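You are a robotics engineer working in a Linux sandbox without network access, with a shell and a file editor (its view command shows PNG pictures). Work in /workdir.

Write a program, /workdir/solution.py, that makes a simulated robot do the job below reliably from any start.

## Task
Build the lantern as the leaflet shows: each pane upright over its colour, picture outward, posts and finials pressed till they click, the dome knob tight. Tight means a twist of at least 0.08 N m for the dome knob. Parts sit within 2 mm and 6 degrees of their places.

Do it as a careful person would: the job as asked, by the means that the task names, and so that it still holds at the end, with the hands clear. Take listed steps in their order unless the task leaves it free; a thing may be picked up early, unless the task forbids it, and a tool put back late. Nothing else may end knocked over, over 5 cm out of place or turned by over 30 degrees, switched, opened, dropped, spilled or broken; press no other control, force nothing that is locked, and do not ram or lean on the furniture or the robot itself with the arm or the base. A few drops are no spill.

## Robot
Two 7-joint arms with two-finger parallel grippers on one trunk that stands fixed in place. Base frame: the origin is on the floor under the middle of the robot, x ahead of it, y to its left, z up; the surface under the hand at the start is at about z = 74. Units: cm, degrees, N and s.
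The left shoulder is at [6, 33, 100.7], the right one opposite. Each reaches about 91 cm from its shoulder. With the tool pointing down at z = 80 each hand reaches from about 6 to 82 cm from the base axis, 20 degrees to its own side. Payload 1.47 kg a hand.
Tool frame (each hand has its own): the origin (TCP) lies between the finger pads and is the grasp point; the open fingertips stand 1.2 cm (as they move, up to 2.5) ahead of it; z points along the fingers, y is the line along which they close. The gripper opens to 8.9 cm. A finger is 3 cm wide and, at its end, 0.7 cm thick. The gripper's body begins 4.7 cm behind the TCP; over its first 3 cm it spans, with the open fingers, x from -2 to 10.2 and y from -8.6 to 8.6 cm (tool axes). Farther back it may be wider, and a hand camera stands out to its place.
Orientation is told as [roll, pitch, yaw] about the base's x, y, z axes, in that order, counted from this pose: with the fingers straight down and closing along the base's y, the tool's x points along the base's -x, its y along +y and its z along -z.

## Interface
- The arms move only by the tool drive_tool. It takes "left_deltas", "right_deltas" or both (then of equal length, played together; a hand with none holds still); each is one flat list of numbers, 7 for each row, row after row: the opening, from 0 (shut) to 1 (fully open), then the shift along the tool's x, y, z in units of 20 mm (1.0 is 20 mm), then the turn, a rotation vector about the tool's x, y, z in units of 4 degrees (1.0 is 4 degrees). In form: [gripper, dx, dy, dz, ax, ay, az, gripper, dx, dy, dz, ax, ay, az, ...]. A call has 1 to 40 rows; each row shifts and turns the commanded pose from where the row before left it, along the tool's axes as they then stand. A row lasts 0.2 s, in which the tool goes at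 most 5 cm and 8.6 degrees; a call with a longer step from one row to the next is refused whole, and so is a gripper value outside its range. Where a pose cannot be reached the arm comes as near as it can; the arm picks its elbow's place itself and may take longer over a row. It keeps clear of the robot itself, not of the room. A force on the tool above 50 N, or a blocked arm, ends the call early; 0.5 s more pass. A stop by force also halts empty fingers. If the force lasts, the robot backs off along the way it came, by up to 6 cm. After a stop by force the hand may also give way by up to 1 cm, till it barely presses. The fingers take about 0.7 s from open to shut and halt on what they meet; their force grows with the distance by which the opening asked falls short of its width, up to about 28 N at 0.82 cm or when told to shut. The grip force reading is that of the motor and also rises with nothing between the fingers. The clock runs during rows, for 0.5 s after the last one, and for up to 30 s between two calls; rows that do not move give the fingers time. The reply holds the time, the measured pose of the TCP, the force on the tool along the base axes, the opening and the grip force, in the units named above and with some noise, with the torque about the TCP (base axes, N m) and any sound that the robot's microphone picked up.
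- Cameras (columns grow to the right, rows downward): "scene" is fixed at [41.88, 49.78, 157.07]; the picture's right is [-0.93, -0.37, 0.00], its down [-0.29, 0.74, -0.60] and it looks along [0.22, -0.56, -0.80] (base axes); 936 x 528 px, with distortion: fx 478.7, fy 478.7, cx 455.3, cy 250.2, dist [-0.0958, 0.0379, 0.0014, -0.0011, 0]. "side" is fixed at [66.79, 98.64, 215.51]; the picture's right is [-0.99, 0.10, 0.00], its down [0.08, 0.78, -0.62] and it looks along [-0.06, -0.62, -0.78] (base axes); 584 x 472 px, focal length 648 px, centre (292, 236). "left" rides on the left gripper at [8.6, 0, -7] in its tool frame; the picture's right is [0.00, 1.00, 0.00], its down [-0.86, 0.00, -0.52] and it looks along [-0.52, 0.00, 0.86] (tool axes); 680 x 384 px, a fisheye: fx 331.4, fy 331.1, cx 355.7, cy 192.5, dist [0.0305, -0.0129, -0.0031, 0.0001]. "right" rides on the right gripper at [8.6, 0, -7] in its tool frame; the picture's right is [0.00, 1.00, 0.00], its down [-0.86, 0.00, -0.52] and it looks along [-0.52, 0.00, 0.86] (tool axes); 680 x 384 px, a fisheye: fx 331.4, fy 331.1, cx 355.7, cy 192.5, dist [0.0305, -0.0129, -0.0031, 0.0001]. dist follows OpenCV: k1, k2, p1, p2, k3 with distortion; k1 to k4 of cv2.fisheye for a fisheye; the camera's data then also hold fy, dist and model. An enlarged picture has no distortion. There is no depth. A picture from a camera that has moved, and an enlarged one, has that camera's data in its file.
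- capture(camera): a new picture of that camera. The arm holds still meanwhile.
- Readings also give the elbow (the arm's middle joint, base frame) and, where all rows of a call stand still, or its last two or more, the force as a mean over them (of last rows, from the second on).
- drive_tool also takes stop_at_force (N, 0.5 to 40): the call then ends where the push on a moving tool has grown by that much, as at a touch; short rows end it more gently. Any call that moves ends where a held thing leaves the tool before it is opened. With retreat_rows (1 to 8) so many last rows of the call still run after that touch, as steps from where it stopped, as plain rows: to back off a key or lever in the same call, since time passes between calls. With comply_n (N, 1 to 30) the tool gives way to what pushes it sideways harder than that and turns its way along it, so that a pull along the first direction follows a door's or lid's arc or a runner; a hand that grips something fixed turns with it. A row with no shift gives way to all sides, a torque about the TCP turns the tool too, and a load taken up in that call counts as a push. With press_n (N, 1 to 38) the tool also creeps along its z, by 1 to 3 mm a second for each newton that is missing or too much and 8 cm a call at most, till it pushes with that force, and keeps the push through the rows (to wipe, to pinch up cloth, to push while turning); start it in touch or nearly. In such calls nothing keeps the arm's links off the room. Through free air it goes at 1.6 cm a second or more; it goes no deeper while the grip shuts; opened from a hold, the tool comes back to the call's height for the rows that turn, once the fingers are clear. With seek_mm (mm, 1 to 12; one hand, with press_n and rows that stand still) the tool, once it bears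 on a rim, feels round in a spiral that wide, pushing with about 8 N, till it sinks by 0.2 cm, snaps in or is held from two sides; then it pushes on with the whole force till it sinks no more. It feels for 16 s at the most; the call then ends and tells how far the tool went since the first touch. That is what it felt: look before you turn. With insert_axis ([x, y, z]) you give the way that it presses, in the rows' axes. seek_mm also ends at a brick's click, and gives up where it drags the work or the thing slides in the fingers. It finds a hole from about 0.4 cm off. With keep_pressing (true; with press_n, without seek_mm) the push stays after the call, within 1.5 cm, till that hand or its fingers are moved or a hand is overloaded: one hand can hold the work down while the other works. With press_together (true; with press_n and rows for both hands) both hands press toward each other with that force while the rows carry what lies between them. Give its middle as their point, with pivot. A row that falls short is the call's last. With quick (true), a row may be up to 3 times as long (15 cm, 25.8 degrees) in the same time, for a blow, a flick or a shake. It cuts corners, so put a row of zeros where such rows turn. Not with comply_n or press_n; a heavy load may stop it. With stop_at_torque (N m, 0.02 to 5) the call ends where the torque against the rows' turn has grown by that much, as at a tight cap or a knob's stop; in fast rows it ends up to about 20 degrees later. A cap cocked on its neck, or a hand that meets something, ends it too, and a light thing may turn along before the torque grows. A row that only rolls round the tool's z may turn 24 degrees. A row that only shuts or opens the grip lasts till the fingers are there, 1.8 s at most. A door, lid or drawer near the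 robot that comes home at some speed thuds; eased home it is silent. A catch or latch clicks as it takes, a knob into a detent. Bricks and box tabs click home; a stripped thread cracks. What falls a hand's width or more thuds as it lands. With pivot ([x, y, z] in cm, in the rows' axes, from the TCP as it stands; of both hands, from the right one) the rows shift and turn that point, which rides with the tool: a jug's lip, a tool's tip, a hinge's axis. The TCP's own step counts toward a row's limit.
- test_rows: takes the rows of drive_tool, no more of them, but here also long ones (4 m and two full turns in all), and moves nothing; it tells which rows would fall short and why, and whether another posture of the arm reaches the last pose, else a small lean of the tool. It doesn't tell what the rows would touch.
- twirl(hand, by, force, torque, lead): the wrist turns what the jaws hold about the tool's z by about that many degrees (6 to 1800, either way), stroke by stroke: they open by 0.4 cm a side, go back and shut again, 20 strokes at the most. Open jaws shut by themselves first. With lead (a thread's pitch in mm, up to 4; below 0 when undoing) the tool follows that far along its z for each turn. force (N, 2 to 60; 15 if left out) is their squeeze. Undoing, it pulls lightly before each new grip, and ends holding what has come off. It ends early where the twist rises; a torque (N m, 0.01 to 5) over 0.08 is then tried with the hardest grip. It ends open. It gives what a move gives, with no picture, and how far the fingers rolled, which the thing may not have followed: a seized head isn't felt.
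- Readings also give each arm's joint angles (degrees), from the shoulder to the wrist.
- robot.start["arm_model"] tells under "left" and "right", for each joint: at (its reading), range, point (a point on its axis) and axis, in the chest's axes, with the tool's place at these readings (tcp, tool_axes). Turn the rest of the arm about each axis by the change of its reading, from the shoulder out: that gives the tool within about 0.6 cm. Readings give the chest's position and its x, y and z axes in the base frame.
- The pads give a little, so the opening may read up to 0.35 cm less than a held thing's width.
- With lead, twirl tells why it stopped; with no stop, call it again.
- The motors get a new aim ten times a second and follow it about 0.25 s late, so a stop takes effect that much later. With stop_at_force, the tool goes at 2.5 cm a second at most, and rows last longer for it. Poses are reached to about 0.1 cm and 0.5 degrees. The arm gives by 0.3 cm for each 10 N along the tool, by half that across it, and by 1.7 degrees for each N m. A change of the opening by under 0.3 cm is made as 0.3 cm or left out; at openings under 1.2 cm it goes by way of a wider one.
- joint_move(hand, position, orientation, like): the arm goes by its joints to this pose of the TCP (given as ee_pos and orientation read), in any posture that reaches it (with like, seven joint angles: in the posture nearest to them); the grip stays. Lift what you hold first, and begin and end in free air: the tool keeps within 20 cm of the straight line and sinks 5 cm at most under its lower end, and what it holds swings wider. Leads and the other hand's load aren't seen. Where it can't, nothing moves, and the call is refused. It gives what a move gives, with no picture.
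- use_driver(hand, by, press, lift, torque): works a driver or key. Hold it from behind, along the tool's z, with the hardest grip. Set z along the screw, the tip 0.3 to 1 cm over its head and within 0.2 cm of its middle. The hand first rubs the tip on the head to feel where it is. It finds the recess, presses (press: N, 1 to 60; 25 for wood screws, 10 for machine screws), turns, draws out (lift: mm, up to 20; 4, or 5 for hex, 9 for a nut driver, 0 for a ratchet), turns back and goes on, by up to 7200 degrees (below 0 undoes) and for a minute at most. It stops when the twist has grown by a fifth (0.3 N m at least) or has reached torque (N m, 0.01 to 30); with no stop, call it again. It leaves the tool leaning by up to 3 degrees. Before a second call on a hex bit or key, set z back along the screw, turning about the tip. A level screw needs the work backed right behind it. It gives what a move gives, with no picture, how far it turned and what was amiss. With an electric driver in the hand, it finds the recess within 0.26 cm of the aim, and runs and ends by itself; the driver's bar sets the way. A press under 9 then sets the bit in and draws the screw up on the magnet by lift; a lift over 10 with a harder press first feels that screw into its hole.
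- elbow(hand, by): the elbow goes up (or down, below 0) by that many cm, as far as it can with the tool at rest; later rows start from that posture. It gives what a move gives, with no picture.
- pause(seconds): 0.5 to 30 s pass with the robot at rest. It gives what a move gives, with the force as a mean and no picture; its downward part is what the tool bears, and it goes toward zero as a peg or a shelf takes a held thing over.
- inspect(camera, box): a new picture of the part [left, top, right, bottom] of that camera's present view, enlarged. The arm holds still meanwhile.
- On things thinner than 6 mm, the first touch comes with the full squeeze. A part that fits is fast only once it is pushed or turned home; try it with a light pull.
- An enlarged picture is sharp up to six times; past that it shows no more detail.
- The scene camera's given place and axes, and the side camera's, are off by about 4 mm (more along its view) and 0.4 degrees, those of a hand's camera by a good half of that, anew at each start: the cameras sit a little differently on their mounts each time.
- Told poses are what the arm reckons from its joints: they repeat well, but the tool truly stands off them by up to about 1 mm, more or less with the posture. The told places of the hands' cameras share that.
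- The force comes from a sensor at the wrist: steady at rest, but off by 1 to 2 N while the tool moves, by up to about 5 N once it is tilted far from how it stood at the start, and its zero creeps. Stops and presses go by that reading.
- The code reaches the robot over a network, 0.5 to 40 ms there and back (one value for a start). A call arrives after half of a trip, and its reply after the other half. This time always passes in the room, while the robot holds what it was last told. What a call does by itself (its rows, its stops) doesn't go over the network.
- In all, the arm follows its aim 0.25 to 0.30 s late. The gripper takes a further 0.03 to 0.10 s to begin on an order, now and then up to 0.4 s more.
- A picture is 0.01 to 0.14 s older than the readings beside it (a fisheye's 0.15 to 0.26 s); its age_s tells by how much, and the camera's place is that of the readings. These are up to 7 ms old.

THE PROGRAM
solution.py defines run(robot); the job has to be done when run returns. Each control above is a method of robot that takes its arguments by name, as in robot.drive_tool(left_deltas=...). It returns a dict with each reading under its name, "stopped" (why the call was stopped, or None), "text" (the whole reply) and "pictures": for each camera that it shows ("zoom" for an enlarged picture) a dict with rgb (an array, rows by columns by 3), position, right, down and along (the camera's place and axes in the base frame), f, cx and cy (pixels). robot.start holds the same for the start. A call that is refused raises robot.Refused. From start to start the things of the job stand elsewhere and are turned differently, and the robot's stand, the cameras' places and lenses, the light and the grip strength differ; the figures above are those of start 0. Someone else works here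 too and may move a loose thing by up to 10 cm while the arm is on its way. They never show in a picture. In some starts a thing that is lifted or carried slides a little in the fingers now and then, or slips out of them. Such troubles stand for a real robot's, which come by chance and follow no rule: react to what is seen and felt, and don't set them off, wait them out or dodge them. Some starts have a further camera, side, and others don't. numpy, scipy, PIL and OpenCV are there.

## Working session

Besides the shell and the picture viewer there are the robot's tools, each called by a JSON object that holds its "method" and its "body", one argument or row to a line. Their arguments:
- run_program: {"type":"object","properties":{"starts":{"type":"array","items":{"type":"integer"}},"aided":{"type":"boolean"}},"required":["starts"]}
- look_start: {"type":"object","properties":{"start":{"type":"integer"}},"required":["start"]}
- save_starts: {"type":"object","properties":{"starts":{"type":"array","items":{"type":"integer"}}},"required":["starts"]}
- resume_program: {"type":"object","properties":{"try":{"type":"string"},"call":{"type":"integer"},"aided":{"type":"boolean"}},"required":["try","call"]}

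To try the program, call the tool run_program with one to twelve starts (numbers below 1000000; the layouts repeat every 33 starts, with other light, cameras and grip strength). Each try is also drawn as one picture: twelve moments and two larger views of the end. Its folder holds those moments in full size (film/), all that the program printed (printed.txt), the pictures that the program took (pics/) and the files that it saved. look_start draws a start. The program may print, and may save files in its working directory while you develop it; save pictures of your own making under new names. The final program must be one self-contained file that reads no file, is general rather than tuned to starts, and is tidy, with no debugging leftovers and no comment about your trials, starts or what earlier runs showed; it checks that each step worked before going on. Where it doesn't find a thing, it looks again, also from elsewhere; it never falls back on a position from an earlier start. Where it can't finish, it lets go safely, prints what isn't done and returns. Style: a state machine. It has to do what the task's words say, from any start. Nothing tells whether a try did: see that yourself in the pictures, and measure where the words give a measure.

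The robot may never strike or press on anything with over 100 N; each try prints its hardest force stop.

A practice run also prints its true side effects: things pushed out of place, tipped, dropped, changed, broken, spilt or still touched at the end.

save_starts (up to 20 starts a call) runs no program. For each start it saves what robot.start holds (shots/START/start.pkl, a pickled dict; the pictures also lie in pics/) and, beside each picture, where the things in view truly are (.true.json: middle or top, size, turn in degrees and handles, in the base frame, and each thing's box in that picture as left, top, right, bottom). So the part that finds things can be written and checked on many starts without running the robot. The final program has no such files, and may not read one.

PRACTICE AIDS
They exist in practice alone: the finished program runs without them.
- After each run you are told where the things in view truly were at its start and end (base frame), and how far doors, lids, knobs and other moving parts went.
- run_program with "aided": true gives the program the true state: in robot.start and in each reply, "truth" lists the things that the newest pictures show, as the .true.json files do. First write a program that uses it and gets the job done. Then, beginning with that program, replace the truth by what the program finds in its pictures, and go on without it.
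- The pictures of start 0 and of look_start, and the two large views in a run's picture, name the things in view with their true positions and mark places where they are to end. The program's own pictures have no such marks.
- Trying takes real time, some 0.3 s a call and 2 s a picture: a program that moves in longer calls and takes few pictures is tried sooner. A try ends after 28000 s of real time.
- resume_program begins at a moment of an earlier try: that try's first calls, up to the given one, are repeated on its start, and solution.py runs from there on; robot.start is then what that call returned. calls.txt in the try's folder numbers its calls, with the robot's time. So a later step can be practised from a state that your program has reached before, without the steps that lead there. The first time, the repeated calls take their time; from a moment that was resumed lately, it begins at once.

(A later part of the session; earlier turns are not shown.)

```bash
cd /workdir && cat dev/src/65_plan.py
```

```text
# ---------------------------------------------------------------------------------------------
# Choosing how to grip a part and where to put it
# ---------------------------------------------------------------------------------------------

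APPROACH = 6.0  # how far back from its grip a hand looks at a part
HOVER = 3.5  # how far over the lantern a part is first measured in the fingers
STANDING_LEAN = 69  # the lean of the tool that sets a part on its foot


@dataclass
class Handling:
    """How a kind of part is gripped and joined."""

    waist: float  # the height on the part at which the pads hold it
    floor: float  # the height on the part down to which the fingertips may go
    turns: range  # the headings that the tool may have on it
    enter: float  # its height over its seat when it meets the lantern
    proof: float  # its height over its seat when it has surely gone in
    rest: float  # its height over its seat when it is let go
    fastened: bool = False  # whether it is pressed or screwed home after that


HANDLING = {
    TEA_LIGHT.name: Handling(1.7, 0.75, ANY_TURN, 1.0, 0.65, 0.4),
    POST.name: Handling(8.2, 6.3, range(0, 360, 90), 0.9, 0.45, 0.1, True),
    PANE.name: Handling(8.2, 6.3, range(90, 360, 180), 10.0, 9.2, 0.0),
    ROOF.name: Handling(4.3, 3.35, ANY_TURN, 0.8, 0.35, 0.0),
    FINIAL.name: Handling(1.2, 0.3, ANY_TURN, 0.8, 0.45, 0.2, True),
    KNOB.name: Handling(1.4, 0.6, ANY_TURN, 1.0, 0.75, 0.6, True),
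}


@dataclass
class Grasp:
    """A way to hold a part: its pose in the tool frame, and the fingers' gap on it and around it."""

    hold: np.ndarray
    width: float
    opening: float
    cost: float
    flush: bool = False  # whether the fingertips have to be right on the ground
    least: float = np.inf  # the gap that is left if the part turns as the fingers close


class Aim(Enum):
    JOIN = auto()
    SET_DOWN = auto()
    OFFER = auto()


@dataclass
class Job:
    """One part to be taken to a goal by one hand: to a seat, to a place on the mat or in a rack,
    or to where the other hand takes it over."""

    hand: Hand
    part: Thing
    grasp: Grasp
    aim: Aim
    goal: np.ndarray
    seat: np.ndarray
    way: list = ()  # the poses that lead the empty hand to the part

    @property
    def heights(self):
        """How high over its goal the part is at the end, and when it arrives."""
        how = HANDLING[self.part.shape.name]
        return {Aim.JOIN: (how.rest, how.enter + HOVER), Aim.SET_DOWN: (0.0, HOVER + 1.0),
                Aim.OFFER: (0.0, 0.0)}[self.aim]

    def tool(self, height):
        """The tool's pose with the part so high over its goal."""
        return moved(self.goal, Z * height) @ inv(self.grasp.hold)


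def hold_at(rotation, point, contact):
    """The hold in which the tool has this rotation on the part, whose point is at the contact."""
    return frame(rotation.T, contact) @ turned(0, -point)


def top_grasps(shape, leans=(0, -10, 10, -20, 20, -30, 30, -40, 40)):
    """Grasps from above on an upright part."""
    how = HANDLING[shape.name]
    for turn, lean, offset in itertools.product(how.turns, leans, (0.0, 0.7)):
        cos, sin, _ = level(abs(lean))
        depth = (how.waist - how.floor - (1.5 - offset) * sin) / cos
        if depth > 0.4 and (lean or not offset):
            contact = (-np.sign(lean) * offset, 0, fingertip(shape.width) - depth)
            yield Grasp(hold_at(aimed(turn, lean), Z * how.waist, contact), shape.width,
                        shape.width + 1.6, 0.12 * abs(lean) + 0.5 * (lean > 0) + offset)


def pressing_grasps(shape):
    """Ways to set the shut fingertips on a part's top."""
    for turn, lean in itertools.product(ANY_TURN, (0, -10, 10, -20, 20, -30, 30)):
        contact = (-np.sign(lean) * 1.0, 0.35, fingertip(0.0))
        yield Grasp(hold_at(aimed(turn, lean), Z * heights(shape.boxes)[1], contact), 0.0, 0.0,
                    0.2 * abs(lean))


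def side_grasps(shape, turns, tilts, offsets):
    """Grasps on a round part that lies with its x axis down. The fingers close across it or, by
    the turn, more or less along it. A tilt is a roll about the tool's x and a slant about its y."""
    rim = np.array([(0, side * radius, z) for z, radius in shape.profile for side in (-1, 1)]
                   + [Z * heights(shape.boxes)[1]])
    for turn, (roll, slant), offset, play in itertools.product(turns, tilts, offsets, (1.4, 0.7)):
        square = aimed(180, 90) @ spin(Z * turn)
        width = np.ptp(rim @ square[:, 1])
        ends = [rim[along > along.max() - 0.03].mean(0) for along in np.outer((1, -1), rim @ square[:, 1])]
        rotation = square @ spin(X * roll) @ spin(Y * -slant)
        down, skew = rotation[0], abs((ends[0] - ends[1]) @ square[:, 0])
        corner = 1.5 * abs(down[0]) - offset * down[0] + (width + play + 1.4) / 2 * abs(down[1])
        deepest = (shape.width / 2 - 0.12 - corner) / down[2]
        for depth in {deepest, min(deepest, 0.35), min(deepest, 0.2)}:
            if depth > 0.19 and abs(offset) + skew / 2 < 1.35:
                hold = hold_at(rotation, np.mean(ends, 0), (offset, 0, fingertip(width) - depth))
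                cost = (0.05 * (abs(roll) + abs(slant)) + 0.5 * abs(offset) + 1.2 / depth - 0.7 * play
                        + 1.5 * (turn % 180 > 0) + 2 * skew)
                yield Grasp(hold, width, width + play, cost, least=shape.width)


@functools.cache
def standing_grasps(shape):
    """The grasps on a lying round part that can set it on its foot."""
    tilts = [(0, 0), (0, 10), (0, 20), (-10, 0), (10, 0)]
    return [grasp for grasp in side_grasps(shape, [0], tilts, [-0.6]) if grasp.cost < 5.0]


def flank_grasp(turn, lean, waist, width, beyond, cost):
    """A grasp across a part's axis, with a corner of the fingertips so far beyond that axis."""
    cos, sin, _ = level(lean).round(6)
    depth = (beyond - 0.8 * abs(cos)) / abs(sin)
    contact = (0.7 * np.sign(cos * sin), 0, fingertip(width) - depth)
    return Grasp(hold_at(aimed(turn, lean), Z * waist, contact), width, min(width + 1.6, FULL_OPENING),
                 cost, 0 < beyond < 0.1)


def fallen_post_grasps():
    for turn, side, lean, waist, beyond in itertools.product(
            SIDES.values(), (1, -1), range(50, 131, 20), (8.0, 6.5, 5.0), (0.65, 0.35)):
        cost = 3.0 + 0.02 * abs(lean - 70) + 0.3 * (8.0 - waist) + 2 * (0.65 - beyond)
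        yield flank_grasp(turn, side * lean, waist, POST.width, beyond, cost)


def fallen_pane_grasps():
    """Grasps from edge to edge, and by the faces at a side edge or at the lower one."""
    for turn, lean, waist, beyond in itertools.product((0, 180), (90, -90), (4.95, 3.0, 6.9),
                                                       (0.9, 0.4, 0.05)):
        yield flank_grasp(turn, lean, waist, 8.5, beyond, 4.0 + 0.5 * abs(waist - 4.95) - beyond)
    for turn, side, lean, waist in itertools.product((90, 270), (1, -1), (70, 90, 110), (3.5, 2.0)):
        yield flank_grasp(turn, side * lean, waist, PANE.width, -1.5, 2.0 + 0.02 * abs(lean - 90))
    for grasp in top_grasps(PANE):
        yield replace(grasp, hold=grasp.hold @ FLIPS[2], cost=grasp.cost + 2.0)


def grasps_of(part):
    """The ways to grip a part as it stands or lies."""
    if part.shape.profile and part.lies:
        tilts = [(-10, 0), (10, 0), *((0, slant) for slant in range(-60, 61, 15))]
        return list(side_grasps(part.shape, range(0, 360, 15), tilts, (0.0, -1.0, 1.0)))
    more = {POST: fallen_post_grasps, PANE: fallen_pane_grasps}.get(part.shape)
    return [*top_grasps(part.shape), *(more() if more and part.fallen else ())]


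class Planner:
    """Finds grasps and goals that the arms reach and that leave the gripper room."""

    def __init__(self, pilot, bench):
        self.pilot, self.bench = pilot, bench
        self.doubt = 0.0
        self.dice = np.random.default_rng(0)

    def effort(self, hand, tool, rise):
        """How awkward it is to work at this pose. After failures, doubt varies the choice."""
        return (hand.chain.effort(tool, backed(tool, APPROACH), moved(tool, Z * rise))
                + 0.4 * hand.parked + self.doubt * self.dice.random())

    def lift(self, part):
        """How far a part has to be lifted to come free."""
        if self.pilot.holder:
            return 0.0
        others = boxes_of(self.bench.known(part))
        return next((rise for rise in np.arange(1.5, 16, 0.5)
                     if clearance(turned(0, Z * rise) @ part.boxes, others) > 0.6), 1.5)

    def has_room(self, grasp, tool, rise, obstacles, supports, margin):
        """Whether the open gripper can come and go, and the shut one rise, at this pose."""
        opened, shut = gripper(grasp.opening), gripper(grasp.width)
        if clearance(tool @ np.concatenate([opened, shut]), supports) < 0.08:
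            return False
        boxes = [swept([backed(tool, back) for back in np.linspace(0, APPROACH, 4)], opened),
                 swept([moved(tool, Z * up) for up in np.linspace(0, rise, 3)], shut)]
        return clearance(np.concatenate(boxes), obstacles) > margin

    def grips(self, part, grasps, margin, things=None):
        """The hands and grasps with which the part is or can be gripped, the best first."""
        bench, holder, lift = self.bench, self.pilot.holder, self.lift(part)
        supports = [bench.table, bench.mat] + [bench.host] * (part.seat is not None)
        obstacles, supports = boxes_of(things or bench.known(part, *supports)), boxes_of(supports)
        if holder:
            yield holder, Grasp(holder.hold, holder.width, min(holder.width + 1.4, FULL_OPENING), 0.0)
            obstacles = np.concatenate([obstacles, holder.pose @ holder.body])
        tools = [part.pose @ inv(grasp.hold) for grasp in grasps]
        options = [(grasp.cost + self.effort(hand, tool, lift), hand, grasp, tool)
                   for hand in self.pilot.hands if hand is not holder
                   for grasp, tool in zip(grasps, tools)]
        for hand, grasp, tool in easiest(options):
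            if self.has_room(grasp, tool, lift, obstacles, supports, margin):
                yield hand, grasp

    def placings(self, hand, part, grasp, aim, goals, margin):
        """Jobs for those of the goals, each a cost, a pose and a seat, that the hand can get to."""
        bench, options = self.bench, []
        supports = [bench.table, bench.mat] + [bench.host] * (aim is Aim.JOIN)
        obstacles, supports = boxes_of(bench.known(part, *supports)), boxes_of(supports)
        loose = boxes_of(bench.known(part, *bench.members))
        for cost, goal, seat in goals:
            job = Job(hand, part, grasp, aim, goal, seat)
            low, high = job.heights
            options.append((cost + self.effort(hand, job.tool(low), high - low), job, low, high))
        for job, low, high in easiest(options):
            if (self.has_room(grasp, job.tool(low), high - low, obstacles, supports, margin)
                    and (aim is not Aim.JOIN or clearance(job.goal @ part.shape.boxes, loose) > 0)):
                yield job

    def rehearse(self, job):
        """Finds ways for the job, and asks the robot whether the arm can go them."""
        hand, part, grasp, pilot = job.hand, job.part, job.grasp, self.pilot
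        pilot.park(pilot.other(hand))
        grip, (low, high) = part.pose @ inv(grasp.hold), job.heights
        ways = [([], hand.joints)] if hand.part else pilot.routes(
            hand, hand.pose, hand.joints, backed(grip, APPROACH), gripper(grasp.opening), NO_BOXES,
            self.bench.known(), pilot.in_the_way(hand))
        for job.way, joints in ways:
            onward = pilot.routes(hand, moved(grip, Z * self.lift(part)), joints, job.tool(high),
                                  gripper(grasp.width), grasp.hold @ part.shape.boxes,
                                  self.bench.known(part))
            for way, _ in itertools.islice(onward, 3):
                poses = thinned(job.way, 16) + leeway(grip)
                if not pilot.other(hand).part:
                    poses += thinned(way, 16) + leeway(job.tool(low))
                if hand.can_follow(poses):
                    return True
        return False

    def plan(self, part, aim, grasps, goals, patience=None):
        """The best job that takes the part to one of goals(hand, grasp), or None. A part that is
        held changes hands only to be built in."""
        grasps = [] if self.pilot.holder and aim is not Aim.JOIN else list(grasps)
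        for margin in (0.8, 0.25):
            for hand, grasp in itertools.islice(self.grips(part, grasps, margin), patience):
                jobs = self.placings(hand, part, grasp, aim, goals(hand, grasp), margin)
                for job in itertools.islice(jobs, 2):
                    if self.rehearse(job):
                        return job
        return None

    def joining(self, part):
        """A job that builds the part in, best so that both cameras see it well, from two sides."""
        def goals(hand, grasp):
            for seat in seats:
                pose = self.bench.seat_pose(seat)
                over = moved(pose, Z * (HANDLING[part.shape.name].enter + 1.2))
                eye = apply(over @ inv(grasp.hold), LENS[:3, 3])
                alike = abs(unit(flat(eye - pose[:3, 3])) @ unit((26, 40 * hand.side, 0)))
                yield alike + 3 * hidden(eye, over[None, :3, 3], blockers)[0], pose, seat

        if part.shape.profile and part.lies and not self.pilot.holder:
            return None
        blockers = self.bench.blockers(part)
        for seats in self.bench.free_seats(part):
            job = self.plan(part, Aim.JOIN, grasps_of(part), goals)
            if job:
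                return job
        return None

    def standing_up(self, part):
        """A job that sets a round part that lies on its foot, with the tool nearly level."""
        def goals(hand, grasp):
            for turn in (90, 105, 120, 135, 150):
                rotation = aimed(turn * hand.side, STANDING_LEAN) @ grasp.hold[:3, :3]
                yield from ((cost + 0.02 * abs(turn - 110), resting(part.shape, rotation, spot), None)
                            for cost, spot in spots if angle(rotation[:, 2], Z) < 26)

        if not (part.shape.profile and (part.lies or self.pilot.holder)):
            return None
        spots = self.bench.free_spots(part)
        return self.plan(part, Aim.SET_DOWN, standing_grasps(part.shape), goals, 8)

    def offering(self, part):
        """A job that holds a fallen part out for the other hand to take it from above. That should
        be the hand that is nearer to the lantern."""
        def goals(hand, grasp):
            taker, body = self.pilot.other(hand), inv(grasp.hold) @ gripper(grasp.width)
            takes = [inv(take.hold) for take in top_grasps(part.shape, [0]) if hand is giver
                     and clearance(inv(take.hold) @ gripper(take.opening), body) > 0.8]
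            for middle, tilt, turn in itertools.product(middles if takes else (), (0, 25, 50), ANY_TURN):
                rotation = spin(X * tilt * hand.side) @ spin(Z * turn)
                pose = frame(rotation, middle - rotation @ part.shape.middle)
                pointing = flat(rotation @ grasp.hold[2, :3])
                if not is_at(part, pose, 4.0, 30):
                    yield (min(self.effort(taker, pose @ take, 0.0) for take in takes) + 0.02 * tilt
                           + 0.05 * angle(pointing, Y * taker.side) + 0.1 * middle[2]), pose, None

        bench = self.bench
        if not (part.fallen or self.pilot.holder):
            return None
        room, obstacles = box((-6, -6, -8), (6, 6, 6))[None], boxes_of(bench.known(part))
        middles = [middle for middle in np.array(list(itertools.product((38, 45), (-7, 0, 7), (13, 17, 22))))
                   + Z * bench.mat_top if clearance(turned(0, middle) @ room, obstacles) > 0]
        seat = bench.seat_pose(bench.free_seats(part)[-1][0])[:3, 3]
        for giver in sorted(self.pilot.hands, key=lambda hand: -norm(hand.chain.shoulder - seat)):
            job = self.plan(part, Aim.OFFER, grasps_of(part), goals)
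            if job:
                return job
        return None

    def moving(self, part):
        """A job that takes a part to where both hands reach it and have room. It is laid down flat
        or else as it was picked up."""
        bench, shape = self.bench, part.shape
        obstacles, spots = boxes_of(bench.known(part)), bench.free_spots(part)
        goals = [(0.1 * pose[0, 3] - 10, pose, None) for pose in bench.slots(part) if shape is PANE]
        for rotation, extra in ((settled(part.pose), 0.0), (part.pose[:3, :3], 0.4)):
            for (cost, spot), turn in itertools.product(spots, range(0, 360, 60)):
                pose = resting(shape, spin(Z * turn) @ rotation, spot + Z * extra)
                if ((shape is not PANE or abs(rotation[2, 0]) > 0.7)
                        and clearance(pose @ shape.boxes, obstacles) > 1.0):
                    laid = Thing(shape, pose)
                    bench.tidy(laid)
                    goals.append((cost + 8 * extra + 6 * self.hemmed_in(part, laid), pose, None))
        goals = [goal for goal in goals if self.pilot.holder or gap(goal[1], part.pose) > 3]
        return self.plan(part, Aim.SET_DOWN, grasps_of(part), lambda hand, grasp: goals, 8)

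    def next_job(self, part, fumbled):
        """The job that takes the part farthest toward its seat or, if that has gone wrong, the one
        that best leads to a new grip. A part whose turn has not come is only set out ready."""
        means = [self.joining, self.standing_up, self.offering, self.moving]
        if part not in self.bench.step:
            means = [self.standing_up, self.moving]
        elif fumbled:
            means.reverse()
        return next(filter(None, (plan(part) for plan in means)), None)

    def hemmed_in(self, part, laid):
        """Whether the finished lantern would leave no good grip on a round part that is so laid."""
        if not part.shape.profile:
            return False
        bench, shape = self.bench, part.shape
        gone = [bench.roof, *bench.posts, *bench.panes.values()]
        obstacles = boxes_of([bench.finished, *bench.known(part, *gone)])
        supports = boxes_of([bench.table, bench.mat])
        for grasp in standing_grasps(shape) if laid.lies else top_grasps(shape, (0, -10)):
            tool = laid.pose @ inv(grasp.hold)
            if (max(hand.chain.slack(tool) for hand in self.pilot.hands) > 4
                    and self.has_room(grasp, tool, 1.5, obstacles, supports, 1.0)):
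                return False
        return True
```

```bash
cd /workdir && cat dev/src/70_builder.py
```

```text
# ---------------------------------------------------------------------------------------------
# The state machine
# ---------------------------------------------------------------------------------------------

PATIENCE = 14  # failures in a row after which the job is given up
FUMBLES = 3  # failures with a part in the hand after which it is set down
DETOURS = 8  # how often a part may be set down or held out before that counts as a failure
TOUCH = 4.0  # N with which a part is felt into its place
PRESS = 45.0  # N up to which a post or a finial is pressed till it clicks
TWIST = 0.12  # N m to which the knob is tightened
SEARCH = [(0, 0), (-0.14, 0), (0.14, 0), (0, 0.14), (0, -0.14), (-0.26, 0), (0.26, 0), (0, 0.26),
          (0, -0.26)]


class State(Enum):
    SURVEY = auto()
    CHOOSE = auto()
    PICK = auto()
    SET_DOWN = auto()
    OFFER = auto()
    JOIN = auto()
    VERIFY = auto()
    FASTEN = auto()
    CHECK = auto()
    RECOVER = auto()
    FINISH = auto()
    DONE = auto()


class Builder:
    """Each state is a method of the same name that returns the next state or raises Trouble."""

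    def __init__(self, robot):
        self.link = Link(robot)
        self.bench = Bench()
        self.pilot = Pilot(self.link, self.bench)
        self.planner = Planner(self.pilot, self.bench)
        self.job = None
        self.calibrated = False
        self.failures = self.fumbles = self.presses = 0
        self.detours = collections.Counter()
        self.silent = []

    def run(self):
        state = State.SURVEY
        while state is not State.DONE:
            self.planner.doubt = 0.5 * self.failures
            try:
                state = getattr(self, state.name.lower())()
            except Trouble as trouble:
                print(f"{state.name.lower()}: {trouble}")
                self.failures += 1
                self.fumbles = self.fumbles + 1 if self.pilot.holder else 0
                state = State.RECOVER if self.failures < PATIENCE else State.FINISH

    def survey(self):
        """Looks over the whole table, after a failure from other places, and finds every thing."""
        bench, pilot = self.bench, self.pilot
        shift = self.planner.dice.uniform(-1, 1, 3) * (3, 6, 2) * min(self.failures, 1)
        views = {hand: pilot.overview(hand, shift) for hand in pilot.hands}
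        if not all(views.values()):
            raise Trouble("a hand cannot get to where it sees the table")
        if not self.calibrated:
            self.calibrate(views)
        missing = bench.survey(sum(views.values(), []))
        if missing and self.failures < 2:
            raise Trouble(f"the {missing[0].shape.name} is not to be seen")
        return State.CHOOSE

    def calibrate(self, views):
        """Finds each camera's colour cast, and how it sits on its mount, by views of the base."""
        bench, base = self.bench, self.bench.base
        for hand in views:
            hand.gain = white_balance(views[hand])
        bench.find_bearings(Chart(sum(views.values(), [])))
        for hand in reversed(views):
            self.pilot.park(self.pilot.other(hand))
            hand.opening, hand.mount = 0.0, np.eye(4)
            pictures = views[hand] + self.pilot.circle_round(hand, base)
            if refine([base], pictures, NO_BOXES, base.pose, (0.3, 0.3, 0.08, 0.3, 0.3, 1.5),
                      (0.2, 0.2, 0.3, 0.4, 0.4, 0.4)) < GOOD_FIT:
                raise Trouble("the base is not where it was")
        bench.set_height(base.pose[2, 3])
        self.calibrated = True

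    def choose(self):
        """Takes up the next step of the leaflet and plans it."""
        bench, planner, holder = self.bench, self.planner, self.pilot.holder
        if not all(part.fast for part in bench.members):
            return State.FASTEN
        if not bench.step:
            return State.CHECK
        for part in [holder.part] if holder else self.candidates():
            if not holder and (part.shape.profile or part.fallen or self.failures):
                bench.find_again(part, list(itertools.islice(self.pilot.close_views(part, 5.0), 2)))
                if self.adopt(part):
                    return State.CHOOSE
            self.job = planner.next_job(part, self.fumbles >= FUMBLES)
            if self.job:
                return State[self.job.aim.name] if self.job.hand.part else State.PICK
            self.detours[part] += part not in bench.step
        raise Trouble(f"the {bench.step[0].shape.name} is not to be seen or not to be gripped")

    def candidates(self):
        """The parts to take next: any that is in the lantern's way, then those of the step. Before
        the posts, small parts that the lantern would hem in are taken to a better place."""
        bench, planner = self.bench, self.planner
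        loose = [part for part in bench.known(*bench.members) if part.shape.tint]
        early = [part for part in loose if clearance(part.boxes, bench.finished.boxes) < 0.3]
        if bench.step == bench.posts:
            early += [part for part in loose if self.detours[part] < 2 and planner.hemmed_in(part, part)]
        return sorted({*early, *loose} & {*early, *bench.step}, key=lambda part: (
            part not in early, part.lies, norm(flat(part.middle))
            + 20 * planner.doubt * planner.dice.random()))

    def adopt(self, part):
        """Counts a part as built in if it has come to rest in a seat."""
        bench, how = self.bench, HANDLING[part.shape.name]
        for seat in itertools.chain(*bench.free_seats(part)) if part in bench.step else ():
            pose = bench.seat_pose(seat)
            if is_at(part, moved(pose, Z * how.rest * (not part.fast)), 0.3, 4):
                part.seat, part.pose = seat, pose
                return True
        return False

    def pick(self):
        """Looks at the part from just before it, grips it, and lifts it free or takes it over."""
        bench, pilot, giver = self.bench, self.pilot, self.pilot.holder
        hand, part, grasp = self.job.hand, self.job.part, self.job.grasp
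        hand.opening = grasp.opening
        pilot.follow(hand, self.job.way)
        if giver:
            bench.fit_held(giver, pilot.both_views(giver, part.corners))
        elif not bench.fit_loose(part, [zoom(hand, part.corners, 1.5)]):
            raise Trouble(f"the {part.shape.name} is not where it was")
        lift = self.planner.lift(part)
        self.approach(hand, part.pose @ inv(grasp.hold))
        if grasp.flush:
            hand.feel_down(0.6, 1.5)
            hand.ease()
        hand.grip(0.0)
        least = min(grasp.least, grasp.width)
        if not max(least - 0.4, least / 2) < hand.width < grasp.width + 0.3:
            hand.let_go(grasp.opening, APPROACH)
            raise Trouble(f"the fingers did not close well on the {part.shape.name}")
        hand.part, hand.hold, hand.held_width = part, inv(hand.pose) @ part.pose, hand.width
        part.fast = not HANDLING[part.shape.name].fastened
        if giver:
            giver.let_go(giver.width + 1.6, APPROACH + 4)
        elif hand.shift(Z * lift, step=0.6):
            raise Trouble(f"the {part.shape.name} does not come free")
        return State[self.job.aim.name]

    @staticmethod
    def approach(hand, tool):
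        """Brings the open fingers around a part."""
        hand.settle(backed(tool, APPROACH - 0.5), 0.06)
        hand.tare()
        hand.drive(blend(hand.pose, tool, shift=0.5), stop_at_force=8)
        if norm(hand.pose[:3, 3] - tool[:3, 3]) > 0.3:
            hand.let_go(hand.opening, APPROACH)
            raise Trouble("the fingers met something on their way")
        hand.ease()

    def carry(self):
        """Takes the part over its goal."""
        low, high = self.job.heights
        self.pilot.travel(self.job.hand, self.over_goal(high), leeway(self.over_goal(low)))

    def over_goal(self, height):
        """The tool's pose with the part that it holds so high over its goal."""
        job = self.job
        goal = job.goal if job.seat is None else self.bench.seat_pose(job.seat)
        return moved(goal, Z * height) @ inv(job.hand.hold)

    def release(self):
        hand = self.job.hand
        hand.ease()
        hand.let_go(max(self.job.grasp.opening, hand.width + 1.0), APPROACH)
        self.fumbles = 0

    def count_detour(self):
        self.detours[self.job.part] += 1
        if self.detours[self.job.part] > DETOURS:
            raise Trouble(f"the {self.job.part.shape.name} does not get to where it can be built in")

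    def set_down(self):
        """Sets the part down by touch. One that is set on its foot tips upright."""
        hand, part, goal = self.job.hand, self.job.part, self.job.goal
        self.carry()
        if part.shape is PANE and not part.lies:
            self.bench.fit_held(hand, self.pilot.both_views(hand, part.corners))
            self.feel_in(1.6, 0.8)
        else:
            hand.tare()
            hand.feel_down(self.job.heights[1] - 0.8, TOUCH + 2, step=1.0)
            hand.ease()
            hand.tare()
        hand.feel_down(hand.pose[2, 3] - self.over_goal(-0.4)[2, 3], 1.5)
        if hand.pose[2, 3] - self.over_goal(0.0)[2, 3] > 1.5:
            raise Trouble(f"something is in the way of the {part.shape.name}")
        self.release()
        part.pose = levelled(goal, self.bench.mat_top) if part.shape.profile and not part.lies else goal
        self.count_detour()
        return State.CHOOSE

    def offer(self):
        """Holds the part out for the other hand, and looks how it sits and which way round."""
        hand, part = self.job.hand, self.job.part
        self.carry()
        self.bench.fit_held(hand, self.pilot.both_views(hand, part.corners))
        self.count_detour()
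        return State.CHOOSE

    def join(self):
        """Lines the part up over its seat with both hands' cameras, feels it in and lets it go."""
        bench, hand, part = self.bench, self.job.hand, self.job.part
        how = HANDLING[part.shape.name]
        self.carry()
        for look in range(4):
            bench.fit_held(hand, bench.align(*self.pilot.both_views(hand, bench.scene(part))))
            tool = self.over_goal(how.enter + 1.2)
            shift, turn = gap(tool, hand.pose), norm(spin_of(tool[:3, :3].T @ hand.pose[:3, :3]))
            if shift > 4 or turn > 15:
                raise Trouble(f"the {part.shape.name} has slid in the fingers")
            if look and shift < 0.5 and turn < 3:
                break
            hand.settle(moved(tool, Z * max(0.0, hand.pose[2, 3] - tool[2, 3])), 0.3)
            hand.settle(tool, 0.1)
        self.feel_in(how.enter, how.proof)
        clicks = self.link.clicks
        if how.proof > 1.0:
            hand.feel_down(how.proof - 0.6, TOUCH + 2, step=1.5)
        left = hand.feel_down(hand.pose[2, 3] - self.over_goal(how.rest - 0.8)[2, 3], TOUCH)
        part.fast = part.fast or self.link.clicks > clicks
        if left < 0.04:
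            raise Trouble(f"the {part.shape.name} does not meet its seat")
        self.release()
        return State.VERIFY

    def feel_in(self, enter, proof):
        """Lowers the part from over the height at which it enters to that at which it surely is
        in, both counted from its goal. If it is stopped, it tries a little aside."""
        hand, start = self.job.hand, self.over_goal(enter + 0.3)
        across = start[:3, 1]
        for along, aside in SEARCH:
            hand.settle(moved(start, along * np.cross(across, Z) + aside * across))
            hand.tare()
            if hand.feel_down(enter + 0.3 - proof, TOUCH) < 0.1:
                return
            hand.ease()
            hand.shift(Z * 0.4)
        raise Trouble(f"the {hand.part.shape.name} does not go in")

    def verify(self):
        """Looks, from several sides if need be, whether the part has stayed in its seat."""
        bench, part, seat = self.bench, self.job.part, self.job.seat
        rest = HANDLING[part.shape.name].rest * (not part.fast)
        views = itertools.chain([zoom(self.job.hand, bench.scene(part))],
                                itertools.islice(self.pilot.close_views(part, 8.0), 3))
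        if not any(bench.sits(part, seat, rest, view) for view in views):
            raise Trouble(f"the {part.shape.name} is not in its place")
        part.seat, part.pose = seat, bench.seat_pose(seat)
        self.failures = 0
        return State.CHOOSE

    def fasten(self):
        """Presses a post or a finial home with the fingertips, or screws the knob tight."""
        bench, pilot = self.bench, self.pilot
        part = next(part for part in bench.members if not part.fast)
        screwed = part is bench.knob
        grasps = list(top_grasps(KNOB, [0]) if screwed else pressing_grasps(part.shape))
        for hand, grasp in self.planner.grips(part, grasps, 0.25):
            pilot.park(pilot.other(hand))
            hand.opening, tool = grasp.opening, part.pose @ inv(grasp.hold)
            if pilot.fly(hand, backed(tool, APPROACH), leeway(tool)):
                break
        else:
            raise Trouble(f"there is no way to fasten the {part.shape.name}")
        if not bench.fit_lantern([zoom(hand, bench.scene(part))]):
            raise Trouble("the lantern is not where it was")
        tool = moved(part.pose, Z * HANDLING[part.shape.name].rest) @ inv(grasp.hold)
        part.fast = self.screw(hand, tool) if screwed else self.press(hand, tool, part)
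        hand.drive(blend(hand.pose, backed(hand.pose, APPROACH - 2), shift=1.5))
        if not part.fast:
            part.seat = None
            raise Trouble(f"the {part.shape.name} " + ("is not tight" if screwed else "did not click"))
        self.failures = self.presses = 0
        return State.CHOOSE

    def press(self, hand, tool, part):
        """Tells whether the part is home: it clicked, or has borne the full force three times."""
        hand.settle(moved(tool, Z * 0.5), 0.08)
        hand.tare()
        clicks = self.link.clicks
        hand.feel_down(2.0, PRESS)
        self.presses += hand.force[2] > 0.8 * PRESS
        hand.ease()
        if self.link.clicks == clicks and self.presses >= 3:
            self.silent.append(part)
        return self.link.clicks > clicks or part in self.silent

    def screw(self, hand, tool):
        self.approach(hand, tool)
        for _ in range(5):
            reply = self.link.call("twirl", hand=hand.name, by=1080, force=15, torque=TWIST, lead=1.0)
            if "rose to the torque" in str(reply["stopped"]):
                return True
        return False

    def check(self):
        """Looks over the finished lantern once more."""
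        bench = self.bench
        doubtful = [bench.roof, *bench.finials, bench.knob]
        for view in itertools.islice(self.pilot.close_views(bench.roof, 3.0), 4):
            doubtful = [part for part in doubtful if not bench.sits(part, part.seat, 0.0, view)]
            if not doubtful:
                return State.FINISH
        if bench.roof not in doubtful:
            for part in doubtful:
                part.seat = None
        raise Trouble(f"the {doubtful[0].shape.name} is not in its place")

    def recover(self):
        """Takes the hands clear of everything. With a part in hand, it only looks for the lantern
        again; else it goes on to look over the whole table."""
        pilot = self.pilot
        for hand in pilot.hands:
            hand.drive([])
            pilot.rise(hand)
        for hand in pilot.hands:
            pilot.park(hand, afresh=self.failures > 1)
        if not pilot.holder:
            return State.SURVEY
        self.bench.find_lantern(Chart([snap(hand) for hand in pilot.hands]))
        return State.CHOOSE

    def finish(self):
        """Lowers a part that is still held, lets go, parks the hands and tells what is not done."""
        bench, pilot = self.bench, self.pilot
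        for hand in pilot.hands:
            with contextlib.suppress(Trouble):
                if hand.part:
                    hand.tare()
                    hand.feel_down(heights(hand.part.boxes)[0] - bench.mat_top + 1, TOUCH + 2, step=1.0)
                    hand.let_go(hand.width + 1.6, APPROACH)
        for hand in pilot.hands:
            with contextlib.suppress(Trouble):
                pilot.rise(hand)
                pilot.park(hand)
        undone = [f"{part.shape.name} not {'built in' if part.seat is None else 'fastened'}"
                  for part in itertools.chain(*bench.steps)
                  if part.seat is None or not part.fast or part in self.silent]
        print("Not done: " + ", ".join(undone) if undone else "The lantern is built.")
        return State.DONE


def run(robot):
    Builder(robot).run()
```

```bash
cd /workdir && ls runs | tail -20 && cat dev/exp/trace.py dev/exp/drop.py && cat /tmp/l.sh /tmp/k.py /tmp/o.py /tmp/sv2.py; cat dev/off.py
```

```text
024_start350
024_start355
024_start360
025_start2
025_start5
026_start333
026_start335
026_start348
027_start400
027_start401
027_start402
027_start403
027_start404
027_start405
027_start406
027_start407
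027_start408
027_start409
027_start410
027_start411
import pickle, os, time, sys, traceback
np.set_printoptions(precision=2,suppress=True,linewidth=200)
os.makedirs('keep',exist_ok=True)
class G: b=None; state='init'; calls=0; views=[]; log=open('keep/log.txt','w'); t0=time.time(); stop=None; cpu=0
def log(*a):
    t=G.b.link.readings.get('t',0) if G.b else 0
    print(f'{G.calls:4d} {t:6.1f}',*a,file=G.log,flush=True)
def snapshot():
    b=G.b; B=b.bench; j=b.job
    return dict(things=[(t.pose,t.seat) for t in (B.table,B.mat,*B.things)],state=G.state,call=G.calls,
        hands={h.name:dict(pose=h.pose,width=h.width,mount=h.mount,gain=h.gain,hold=h.hold,joints=h.joints,parked=h.parked,opening=h.opening,part=B.things.index(h.part) if h.part else None) for h in b.pilot.hands},
        job=j and dict(hand=j.hand.name,part=B.things.index(j.part),grasp=vars(j.grasp),goal=j.goal,seat=j.seat),fast=[t.fast for t in B.things],truth=b.link.readings.get('truth'))
def wrapm(cls,name,after):
    f=getattr(cls,name) if cls else globals()[name]
    def g(*a,**k):
        t=time.time(); r=f(*a,**k); after(r,time.time()-t,*a,**k); return r
    if cls: setattr(cls,name,g)
    else: globals()[name]=g
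def _view(r,dt,v,pic,hand):
    G.views.append(dict(data={k:x for k,x in G.pic.items() if k!='rgb'},focal=pic['f'],hand=hand.name,snap=snapshot())); log(f'   view {len(G.views)-1} {hand.name} f={pic["f"]:.0f}')
wrapm(View,'__init__',_view)
def _call(r,dt,link,name,**k):
    G.calls+=1
    if name in('capture','inspect'): G.pic=r['pictures']['zoom' if name=='inspect' else k['camera']]
    if r.get('heard'): log('   HEARD',r['heard'])
    if r.get('stopped'): log('   stopped',name,str(r['stopped'])[:150])
    if name=='test_rows' and 'fall short' in r['text']: log('   test:',r['text'][:230])
    if name=='twirl': log('   twirl',r.get('fingers rolled'),r.get(k['hand']+'_ee_pos'),r.get(k['hand']+'_force'),r.get(k['hand']+'_finger_gap'))
wrapm(Link,'call',_call)
_refine=refine
def refine(things,views,blockers,pivot,sigma,*a,**k):
    before=things[0].pose; s=_refine(things,views,blockers,pivot,sigma,*a,**k)
    if sys._getframe(1).f_code.co_name!='best_fit':
        e=inv(pivot)@things[0].pose@inv(before)@pivot
        log(f'   fit {things[0].shape.name} x{len(views)} support {s:.2f}',e[:3,3],spin_of(e[:3,:3]).round(1))
    return s
_feel=Hand.feel_down
def feel(h,depth,limit,**k):
    z=h.pose[2,3]; p=h.pose[:2,3]; c=G.calls; r=_feel(h,depth,limit,**k); log(f'   feel {depth:.2f} left {r:.2f} z {h.pose[2,3]:.2f} force',h.force.round(1),'aside',h.pose[:2,3]-p,'calls',G.calls-c); return r
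Hand.feel_down=feel
wrapm(Hand,'grip',lambda r,dt,h,o: log(f'   grip {o:.2f} -> {h.width:.2f}',h.force.round(1)))
wrapm(Pilot,'fly',lambda r,dt,p,h,g,*a: log(f'   fly {h.name} {r} {dt:.0f}s',g[:3,3].round(1),f'lean {angle(g[:3,2],-Z):.0f} cam {heading(g[:3,0]):.0f}',h.joints.round(0),f'slack {h.chain.slack(g):.1f}'))
wrapm(Bench,'find_again',lambda r,dt,B,t,v: log(f'   found {t.shape.name}',t.middle,f'tilt {t.tilt:.0f} heading {heading(t.pose[:3,2]):.0f} {dt:.1f}s'))
def _survey(r,dt,B,v):
    log('   survey missing',[t.shape.name for t in r],f'{dt:.0f}s')
    log('     '+' | '.join(f'{t.shape.name[:6]} {t.middle.round(1).tolist()} t{t.tilt:.0f} h{heading(t.pose[:3,2 if t.lies else 0]):.0f}' for t in [B.mat]+B.known() if t.seat is None or t is B.base))
    G.views[-1]['after']=snapshot()
wrapm(Bench,'survey',_survey)
wrapm(Pilot,'follow',lambda r,dt,p,h,w: log(f'   follow {h.name} {len(w)} rows top {max(x[2,3] for x in w):.0f}',w[-1][:3,3].round(1),h.joints.round(0)))
for _n in ('joining','standing_up','offering','moving'):
    wrapm(Planner,_n,lambda r,dt,p,t,_n=_n: (r or dt>1) and log(f'   plan {_n} {t.shape.name} {bool(r)} {dt:.0f}s'))
_bf=best_fit
def best_fit(thing,starts,views,blockers):
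    s=_bf(thing,starts,views,blockers)
    if G.b and G.b.failures: log(f'     guess {thing.shape.name} n{len(starts)} {s:.2f}',thing.middle.round(1),f't{thing.tilt:.0f}')
    return s
def _wrap_state(name):
    f=getattr(Builder,name)
    def g(b):
        G.b=b; G.state=name; j=b.job
        log(name.upper(),f'[{time.time()-G.t0:.0f}s]',*((j.part.shape.name,j.hand.name,j.aim.name,j.goal[:3,3].round(1),f'cost {j.grasp.cost:.1f} lean {angle(j.grasp.hold[2,:3],-Z):.0f} w {j.grasp.width}') if name=='pick' else ()))
        if G.stop and G.stop(b,name): return State.DONE
        try: return f(b)
        except Trouble as e: log('!! TROUBLE',e); save(); raise
    setattr(Builder,name,g)
for s in State:
    if s is not State.DONE: _wrap_state(s.name.lower())
def save(): pickle.dump(dict(views=G.views,last=snapshot()),open('keep/trace.pkl','wb'))
_run=run
def run(robot):
    try: _run(robot)
    except Exception: log(traceback.format_exc()); raise
    finally: save(); print(f'[{G.calls} calls, {len(G.views)} views, {time.time()-G.t0:.0f}s real, t={G.b.link.readings["t"]:.0f}]')
# practice only: lets go of parts on purpose, to exercise the recovery
PLANS=[{'tea light':(1,2),'post':(.5,1)},{'post':(.8,1)},{'post':(.8,1)},{'pane':(.8,1)},{'pane':(.8,1)},{'pane':(.8,1)},{'pane':(.8,1)},{'pane':(.6,1),'roof':(1,1)},
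       {'roof':(1,2),'dome knob':(1,1)},{'finial':(.7,1),'dome knob':(1,1)},{'finial':(.7,1),'dome knob':(1,1)},{'tea light':(1,1),'roof':(1,1),'finial':(.5,1)}]
if os.path.exists('/tmp/slot/plans'): PLANS=eval(open('/tmp/slot/plans').read())
G.slot=0
for G.slot in range(100):
    try: os.mkdir(f'/tmp/slot/{G.slot}'); break
    except FileExistsError: pass
    except OSError: G.slot=int(time.time()*1000)%12; break
G.plan=PLANS[G.slot%len(PLANS)]; G.dice=np.random.default_rng(int(time.time()*1000)%100000); G.dropped=collections.Counter()
log('SLOT',G.slot,G.plan)
_follow2=Pilot.follow
def follow(p,h,way):
    part=h.part
    if part and G.state=='join' and part.shape.name in G.plan:
        chance,times=G.plan[part.shape.name]
        if G.dropped[part]<times:
            G.dropped[part]+=1
            if G.dice.random()<chance:
                k=int(len(way)*G.dice.uniform(0.25 if G.dice.random()<.6 else .7,1.0)); poses=[h.pose,*way,*way[-1:]*3][:k+3]
                h.parked=False
                if len(poses)>40: h.drive(poses[1:-30],rest=0); poses=poses[-31:]
                (key,rows),=h.rows(poses).items()
                for j in (-14,-7): rows[j]=min(1,(h.width+1.0)/8.9)
                h.part=None; h.link.call('drive_tool',**{key:rows}); part.pose=h.pose@h.hold
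                log(f'DROP {part.shape.name} row {k}/{len(way)}',(part.middle-p.bench.base.pose[:3,3]).round(1))
                h.opening=0.0; h.drive([],rest=3)
                raise Trouble(f'the {part.shape.name} slipped out of the fingers')
    _follow2(p,h,way)
Pilot.follow=follow
wrapm(Hand,'swing',lambda r,dt,h,g,q: log('   SWING',h.name,h.joints.round(0),h.pose[:3,3].round(1)))
def _stop(b,name):
    if name!='choose' and name!='recover': return False
    later=[p for s in b.bench.steps for p in s if p.seat is None or not p.fast]
    return b.failures>=5 or time.time()-G.t0>4200 or not any(p.shape.name in G.plan for p in later)
G.stop=_stop
#!/bin/bash
# l.sh START k before after : log around the k-th TROUBLE
L=$(ls -d /workdir/runs/*_start$1 | tail -1)/keep/log.txt
n=$(grep -n "TROUBLE" $L | sed -n ${2}p | cut -d: -f1); a=$((n-$3)); [ $a -lt 1 ] && a=1
sed -n "$a,$((n+$4))p" $L | grep -v "${5:-  follow \| x7 }" | cut -c1-${6:-200}
import sys; sys.path.insert(0,'/workdir/dev')
from off import *
T=Trace(sys.argv[1]); ims=[]
for i in map(int,sys.argv[2:]):
    v=T.view(i); im=fitsize(v.picture['rgb'][:,:,::-1].copy(),560); cv2.putText(im,f'{i} {T.views[i]["snap"]["state"]}',(5,20),0,0.7,(0,255,255),2); ims.append(im)
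cv2.imwrite('view/a.png',montage(ims,3))
import sys; sys.path.insert(0,'/workdir/dev')
from off import *
ims=[]
for a in sys.argv[1:]:
    if '/' in a: T=Trace(a); continue
    i=int(a); B=T.bench(min(i+1,len(T.views)-1)); v=T.view(i); im=overlay(v,[t for t in B.known() if t.shape.edges],B,560); cv2.putText(im,f'{i} {T.views[i]["snap"]["state"]}',(5,20),0,0.7,(0,255,255),2); ims.append(im)
cv2.imwrite('view/a.png',montage(ims,3))
"""replay a survey: FOLDER index-of-survey"""
import sys; sys.path.insert(0,'/workdir/dev')
from off import *
import core
def surveys(T):
    out=[];cur=[]
    for i,v in enumerate(T.views):
        if v['snap']['state']=='survey' and 'model' in v['data']: cur.append(i)
        if 'after' in v or v['snap']['state']!='survey':
            if cur: out.append((cur[-7:],i))
            cur=[]
    return out
def verbose():
    bf=core.best_fit
    def f(thing,starts,views,blockers):
        t=time.time(); s=bf(thing,starts,views,blockers); print(f'     guess {thing.shape.name} n{len(starts)} {s:.2f}',thing.middle.round(1),f't{thing.tilt:.0f} {time.time()-t:.1f}s'); return s
    core.best_fit=f
if __name__=='__main__':
    T=Trace(sys.argv[1]); S=surveys(T); print([s[0][0] for s in S]); verbose()
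    for k in map(int,sys.argv[2:]):
        idx,last=S[k]; B=T.bench(T.views[last]['after'] if k==0 else idx[-1])
        if k==0:
            h=B.mat_top; B=Bench(); B.table.pose=turned(0,Z*(h-0.8))
        for h in T.hands.values(): h.part=None
        views=[T.view(i) for i in idx]; out=[]; spy(out); t=time.time()
        fl=Bench.fit_loose
        def g(s,th,v): r=fl(s,th,v); print('  confirm',th.shape.name,out[-1][2],r,s.is_possible(th)); return r
        Bench.fit_loose=g
        print('missing',[t.shape.name for t in B.survey(views)],f'{time.time()-t:.0f}s'); Bench.fit_loose=fl
        print(' | '.join(f'{t.shape.name[:6]} {t.middle.round(1).tolist()} t{t.tilt:.0f} h{heading(t.pose[:3,2 if t.lies else 0]):.0f}' for t in B.known() if t.seat is None))
        cv2.imwrite('/workdir/view/a.png',montage([draw(v,B.known(B.leaflet),r=1) for v in views[:6]],2))
"""offline helpers"""
import sys,pickle,json,glob,time; sys.path.insert(0,'/workdir/dev')
from core import *
from montage import montage
np.set_printoptions(precision=3,suppress=True,linewidth=200)
class FH:
    def __init__(s,name,pose,mount=None,opening=8.9): s.name=name; s.side=1 if name=='left' else -1; s.pose=pose; s.mount=np.eye(4) if mount is None else mount; s.width=opening; s.gain=np.ones(3); s.part=None
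def loadkeep(path):
    d=pickle.load(open(path,'rb')); hands={}; out=[]
    for v in d['views']:
        if v['hand']:
            h=hands.setdefault(v['hand'],FH(v['hand'],v['tool'],v['mount'])); h.pose=v['tool']; h.width=v.get('opening') or 0.0
            if v.get('gain') is not None: h.gain=v['gain']
            w=View(v['data'],h); w.tag=v.get('tag'); w.rgb=v['data']['rgb']; w.width=h.width; out.append(w)
    d['hands']=hands
    return out,d
def draw(v,things,blockers=NO_BOXES,im=None,col=(255,0,255),r=1,scale=1):
    if im is None: im=cv2.resize(v.picture['rgb'][:,:,::-1],None,fx=scale,fy=scale,interpolation=cv2.INTER_CUBIC)
    for t in things:
        others=[o.boxes for o in things if o is not t]
        for tint,pts,n,px in outline(t,v,np.concatenate([blockers,*others])):
            for u in (v.pixels(pts)+.5)*scale-.5: cv2.circle(im,(int(round(u[0]*16)),int(round(u[1]*16))),int(16*r),col,-1,cv2.LINE_AA,4)
    return im
def delta(a,b):
    e=inv(a)@b; return np.r_[e[:3,3],spin_of(e[:3,:3])]
def orth(v,O,e1,e2,a,b,ppc,grid=0.5):
    A=np.arange(a[0],a[1],1/ppc)+0.5/ppc; B=np.arange(b[0],b[1],1/ppc)+0.5/ppc
    G=np.asarray(O,float)+A[None,:,None]*e1+B[:,None,None]*e2
    px=v.pixels(G); im=sample(v.picture['rgb'],px)[:,:,::-1].copy(); im[~v.shows(px,0)]=0
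    for g in np.arange(np.ceil(a[0]/grid)*grid,a[1],grid): im[::3,min(im.shape[1]-1,int((g-a[0])*ppc))]=(255,255,0) if abs(g)>1e-6 else (255,0,255)
    for g in np.arange(np.ceil(b[0]/grid)*grid,b[1],grid): im[min(im.shape[0]-1,int((g-b[0])*ppc)),::3]=(255,255,0) if abs(g)>1e-6 else (255,0,255)
    return im
class Trace:
    def __init__(s,folder):
        s.folder=folder; d=pickle.load(open(f'{folder}/keep/trace.pkl','rb')); s.views=d['views']; s.last=d['last']; s.index={}
        for f in sorted(glob.glob(f'{folder}/pics/*.json')):
            if f.endswith('.true.json'): continue
            j=json.load(open(f)); s.index.setdefault(s.key(j),[]).append(f[:-5]+'.png')
        s.hands={n:FH(n,np.eye(4)) for n in('left','right')}
    def key(s,j): return (j['f'],j['cx'],j['cy'],j.get('age_s'),*np.round(j['position'],2))
    def bench(s,snap):
        if isinstance(snap,int): snap=s.views[snap]['snap']
        B=Bench()
        for t,(p,seat) in zip((B.table,B.mat,*B.things),snap['things']): t.pose,t.seat=None if p is None else rigid(p),seat
        for n,h in snap['hands'].items():
            H=s.hands[n]; H.pose,H.width,H.mount,H.gain,H.hold=h['pose'],h['width'],h['mount'],h['gain'],h['hold']; H.part=None if h['part'] is None else B.things[h['part']]
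        j=snap['job']; B.part=j and B.things[j['part']]; B.job=j
        return B
    def view(s,i):
        v=s.views[i]; h=v['snap']['hands'][v['hand']]; H=s.hands[v['hand']]; keep=H.pose,H.width,H.part
        H.pose,H.width=h['pose'],h['width']; H.part=None if h['part'] is None else Thing(Bench().things[h['part']].shape,h['pose']@h['hold'])
        pic={**v['data'],'rgb':cv2.imread(s.index[s.key(v['data'])][0])[:,:,::-1].copy()}
        if 'model' not in pic:
            j=v['snap']['job']; focal=v.get('focal') or FINEST*norm(apply(h['pose'],LENS[:3,3])-apply(v['snap']['things'][2+j['part']][0],(0,0,1))) if j else 1e9
            pic=reduced(pic,focal)
        w=View(pic,H); H.pose,H.width,H.part=keep
        return w

def spy(out):
    """records the supports of refine calls"""
    import core
    if not hasattr(core,'_refine'): core._refine=core.refine
    def r(things,views,*a,**k):
        x=core._refine(things,views,*a,**k); out.append((things[0].shape.name,len(views),round(x,2))); return x
    core.refine=r
def joins(T): return [i for i,v in enumerate(T.views[:-1]) if v['snap']['state']=='join' and v['hand']==v['snap']['job']['hand'] and T.views[i+1]['hand']!=v['hand']]
def replay_join(T,i):
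    B=T.bench(i); own,other=T.view(i),T.view(i+1); h=own.hand; other.fingers=h.pose@gripper(h.width); before=B.part.pose; out=[]; spy(out)
    try: B.fit_held(h,B.align(own,other))
    except Trouble as e: out.append(str(e))
    return B,own,other,before,out
def fitsize(im,n=680): return cv2.resize(im,(n,int(n*im.shape[0]/im.shape[1])))
def overlay(v,th,B,n=680,r=1):
    return draw(v,th,B.blockers(*th),r=r,scale=n/v.picture['rgb'].shape[1])
```

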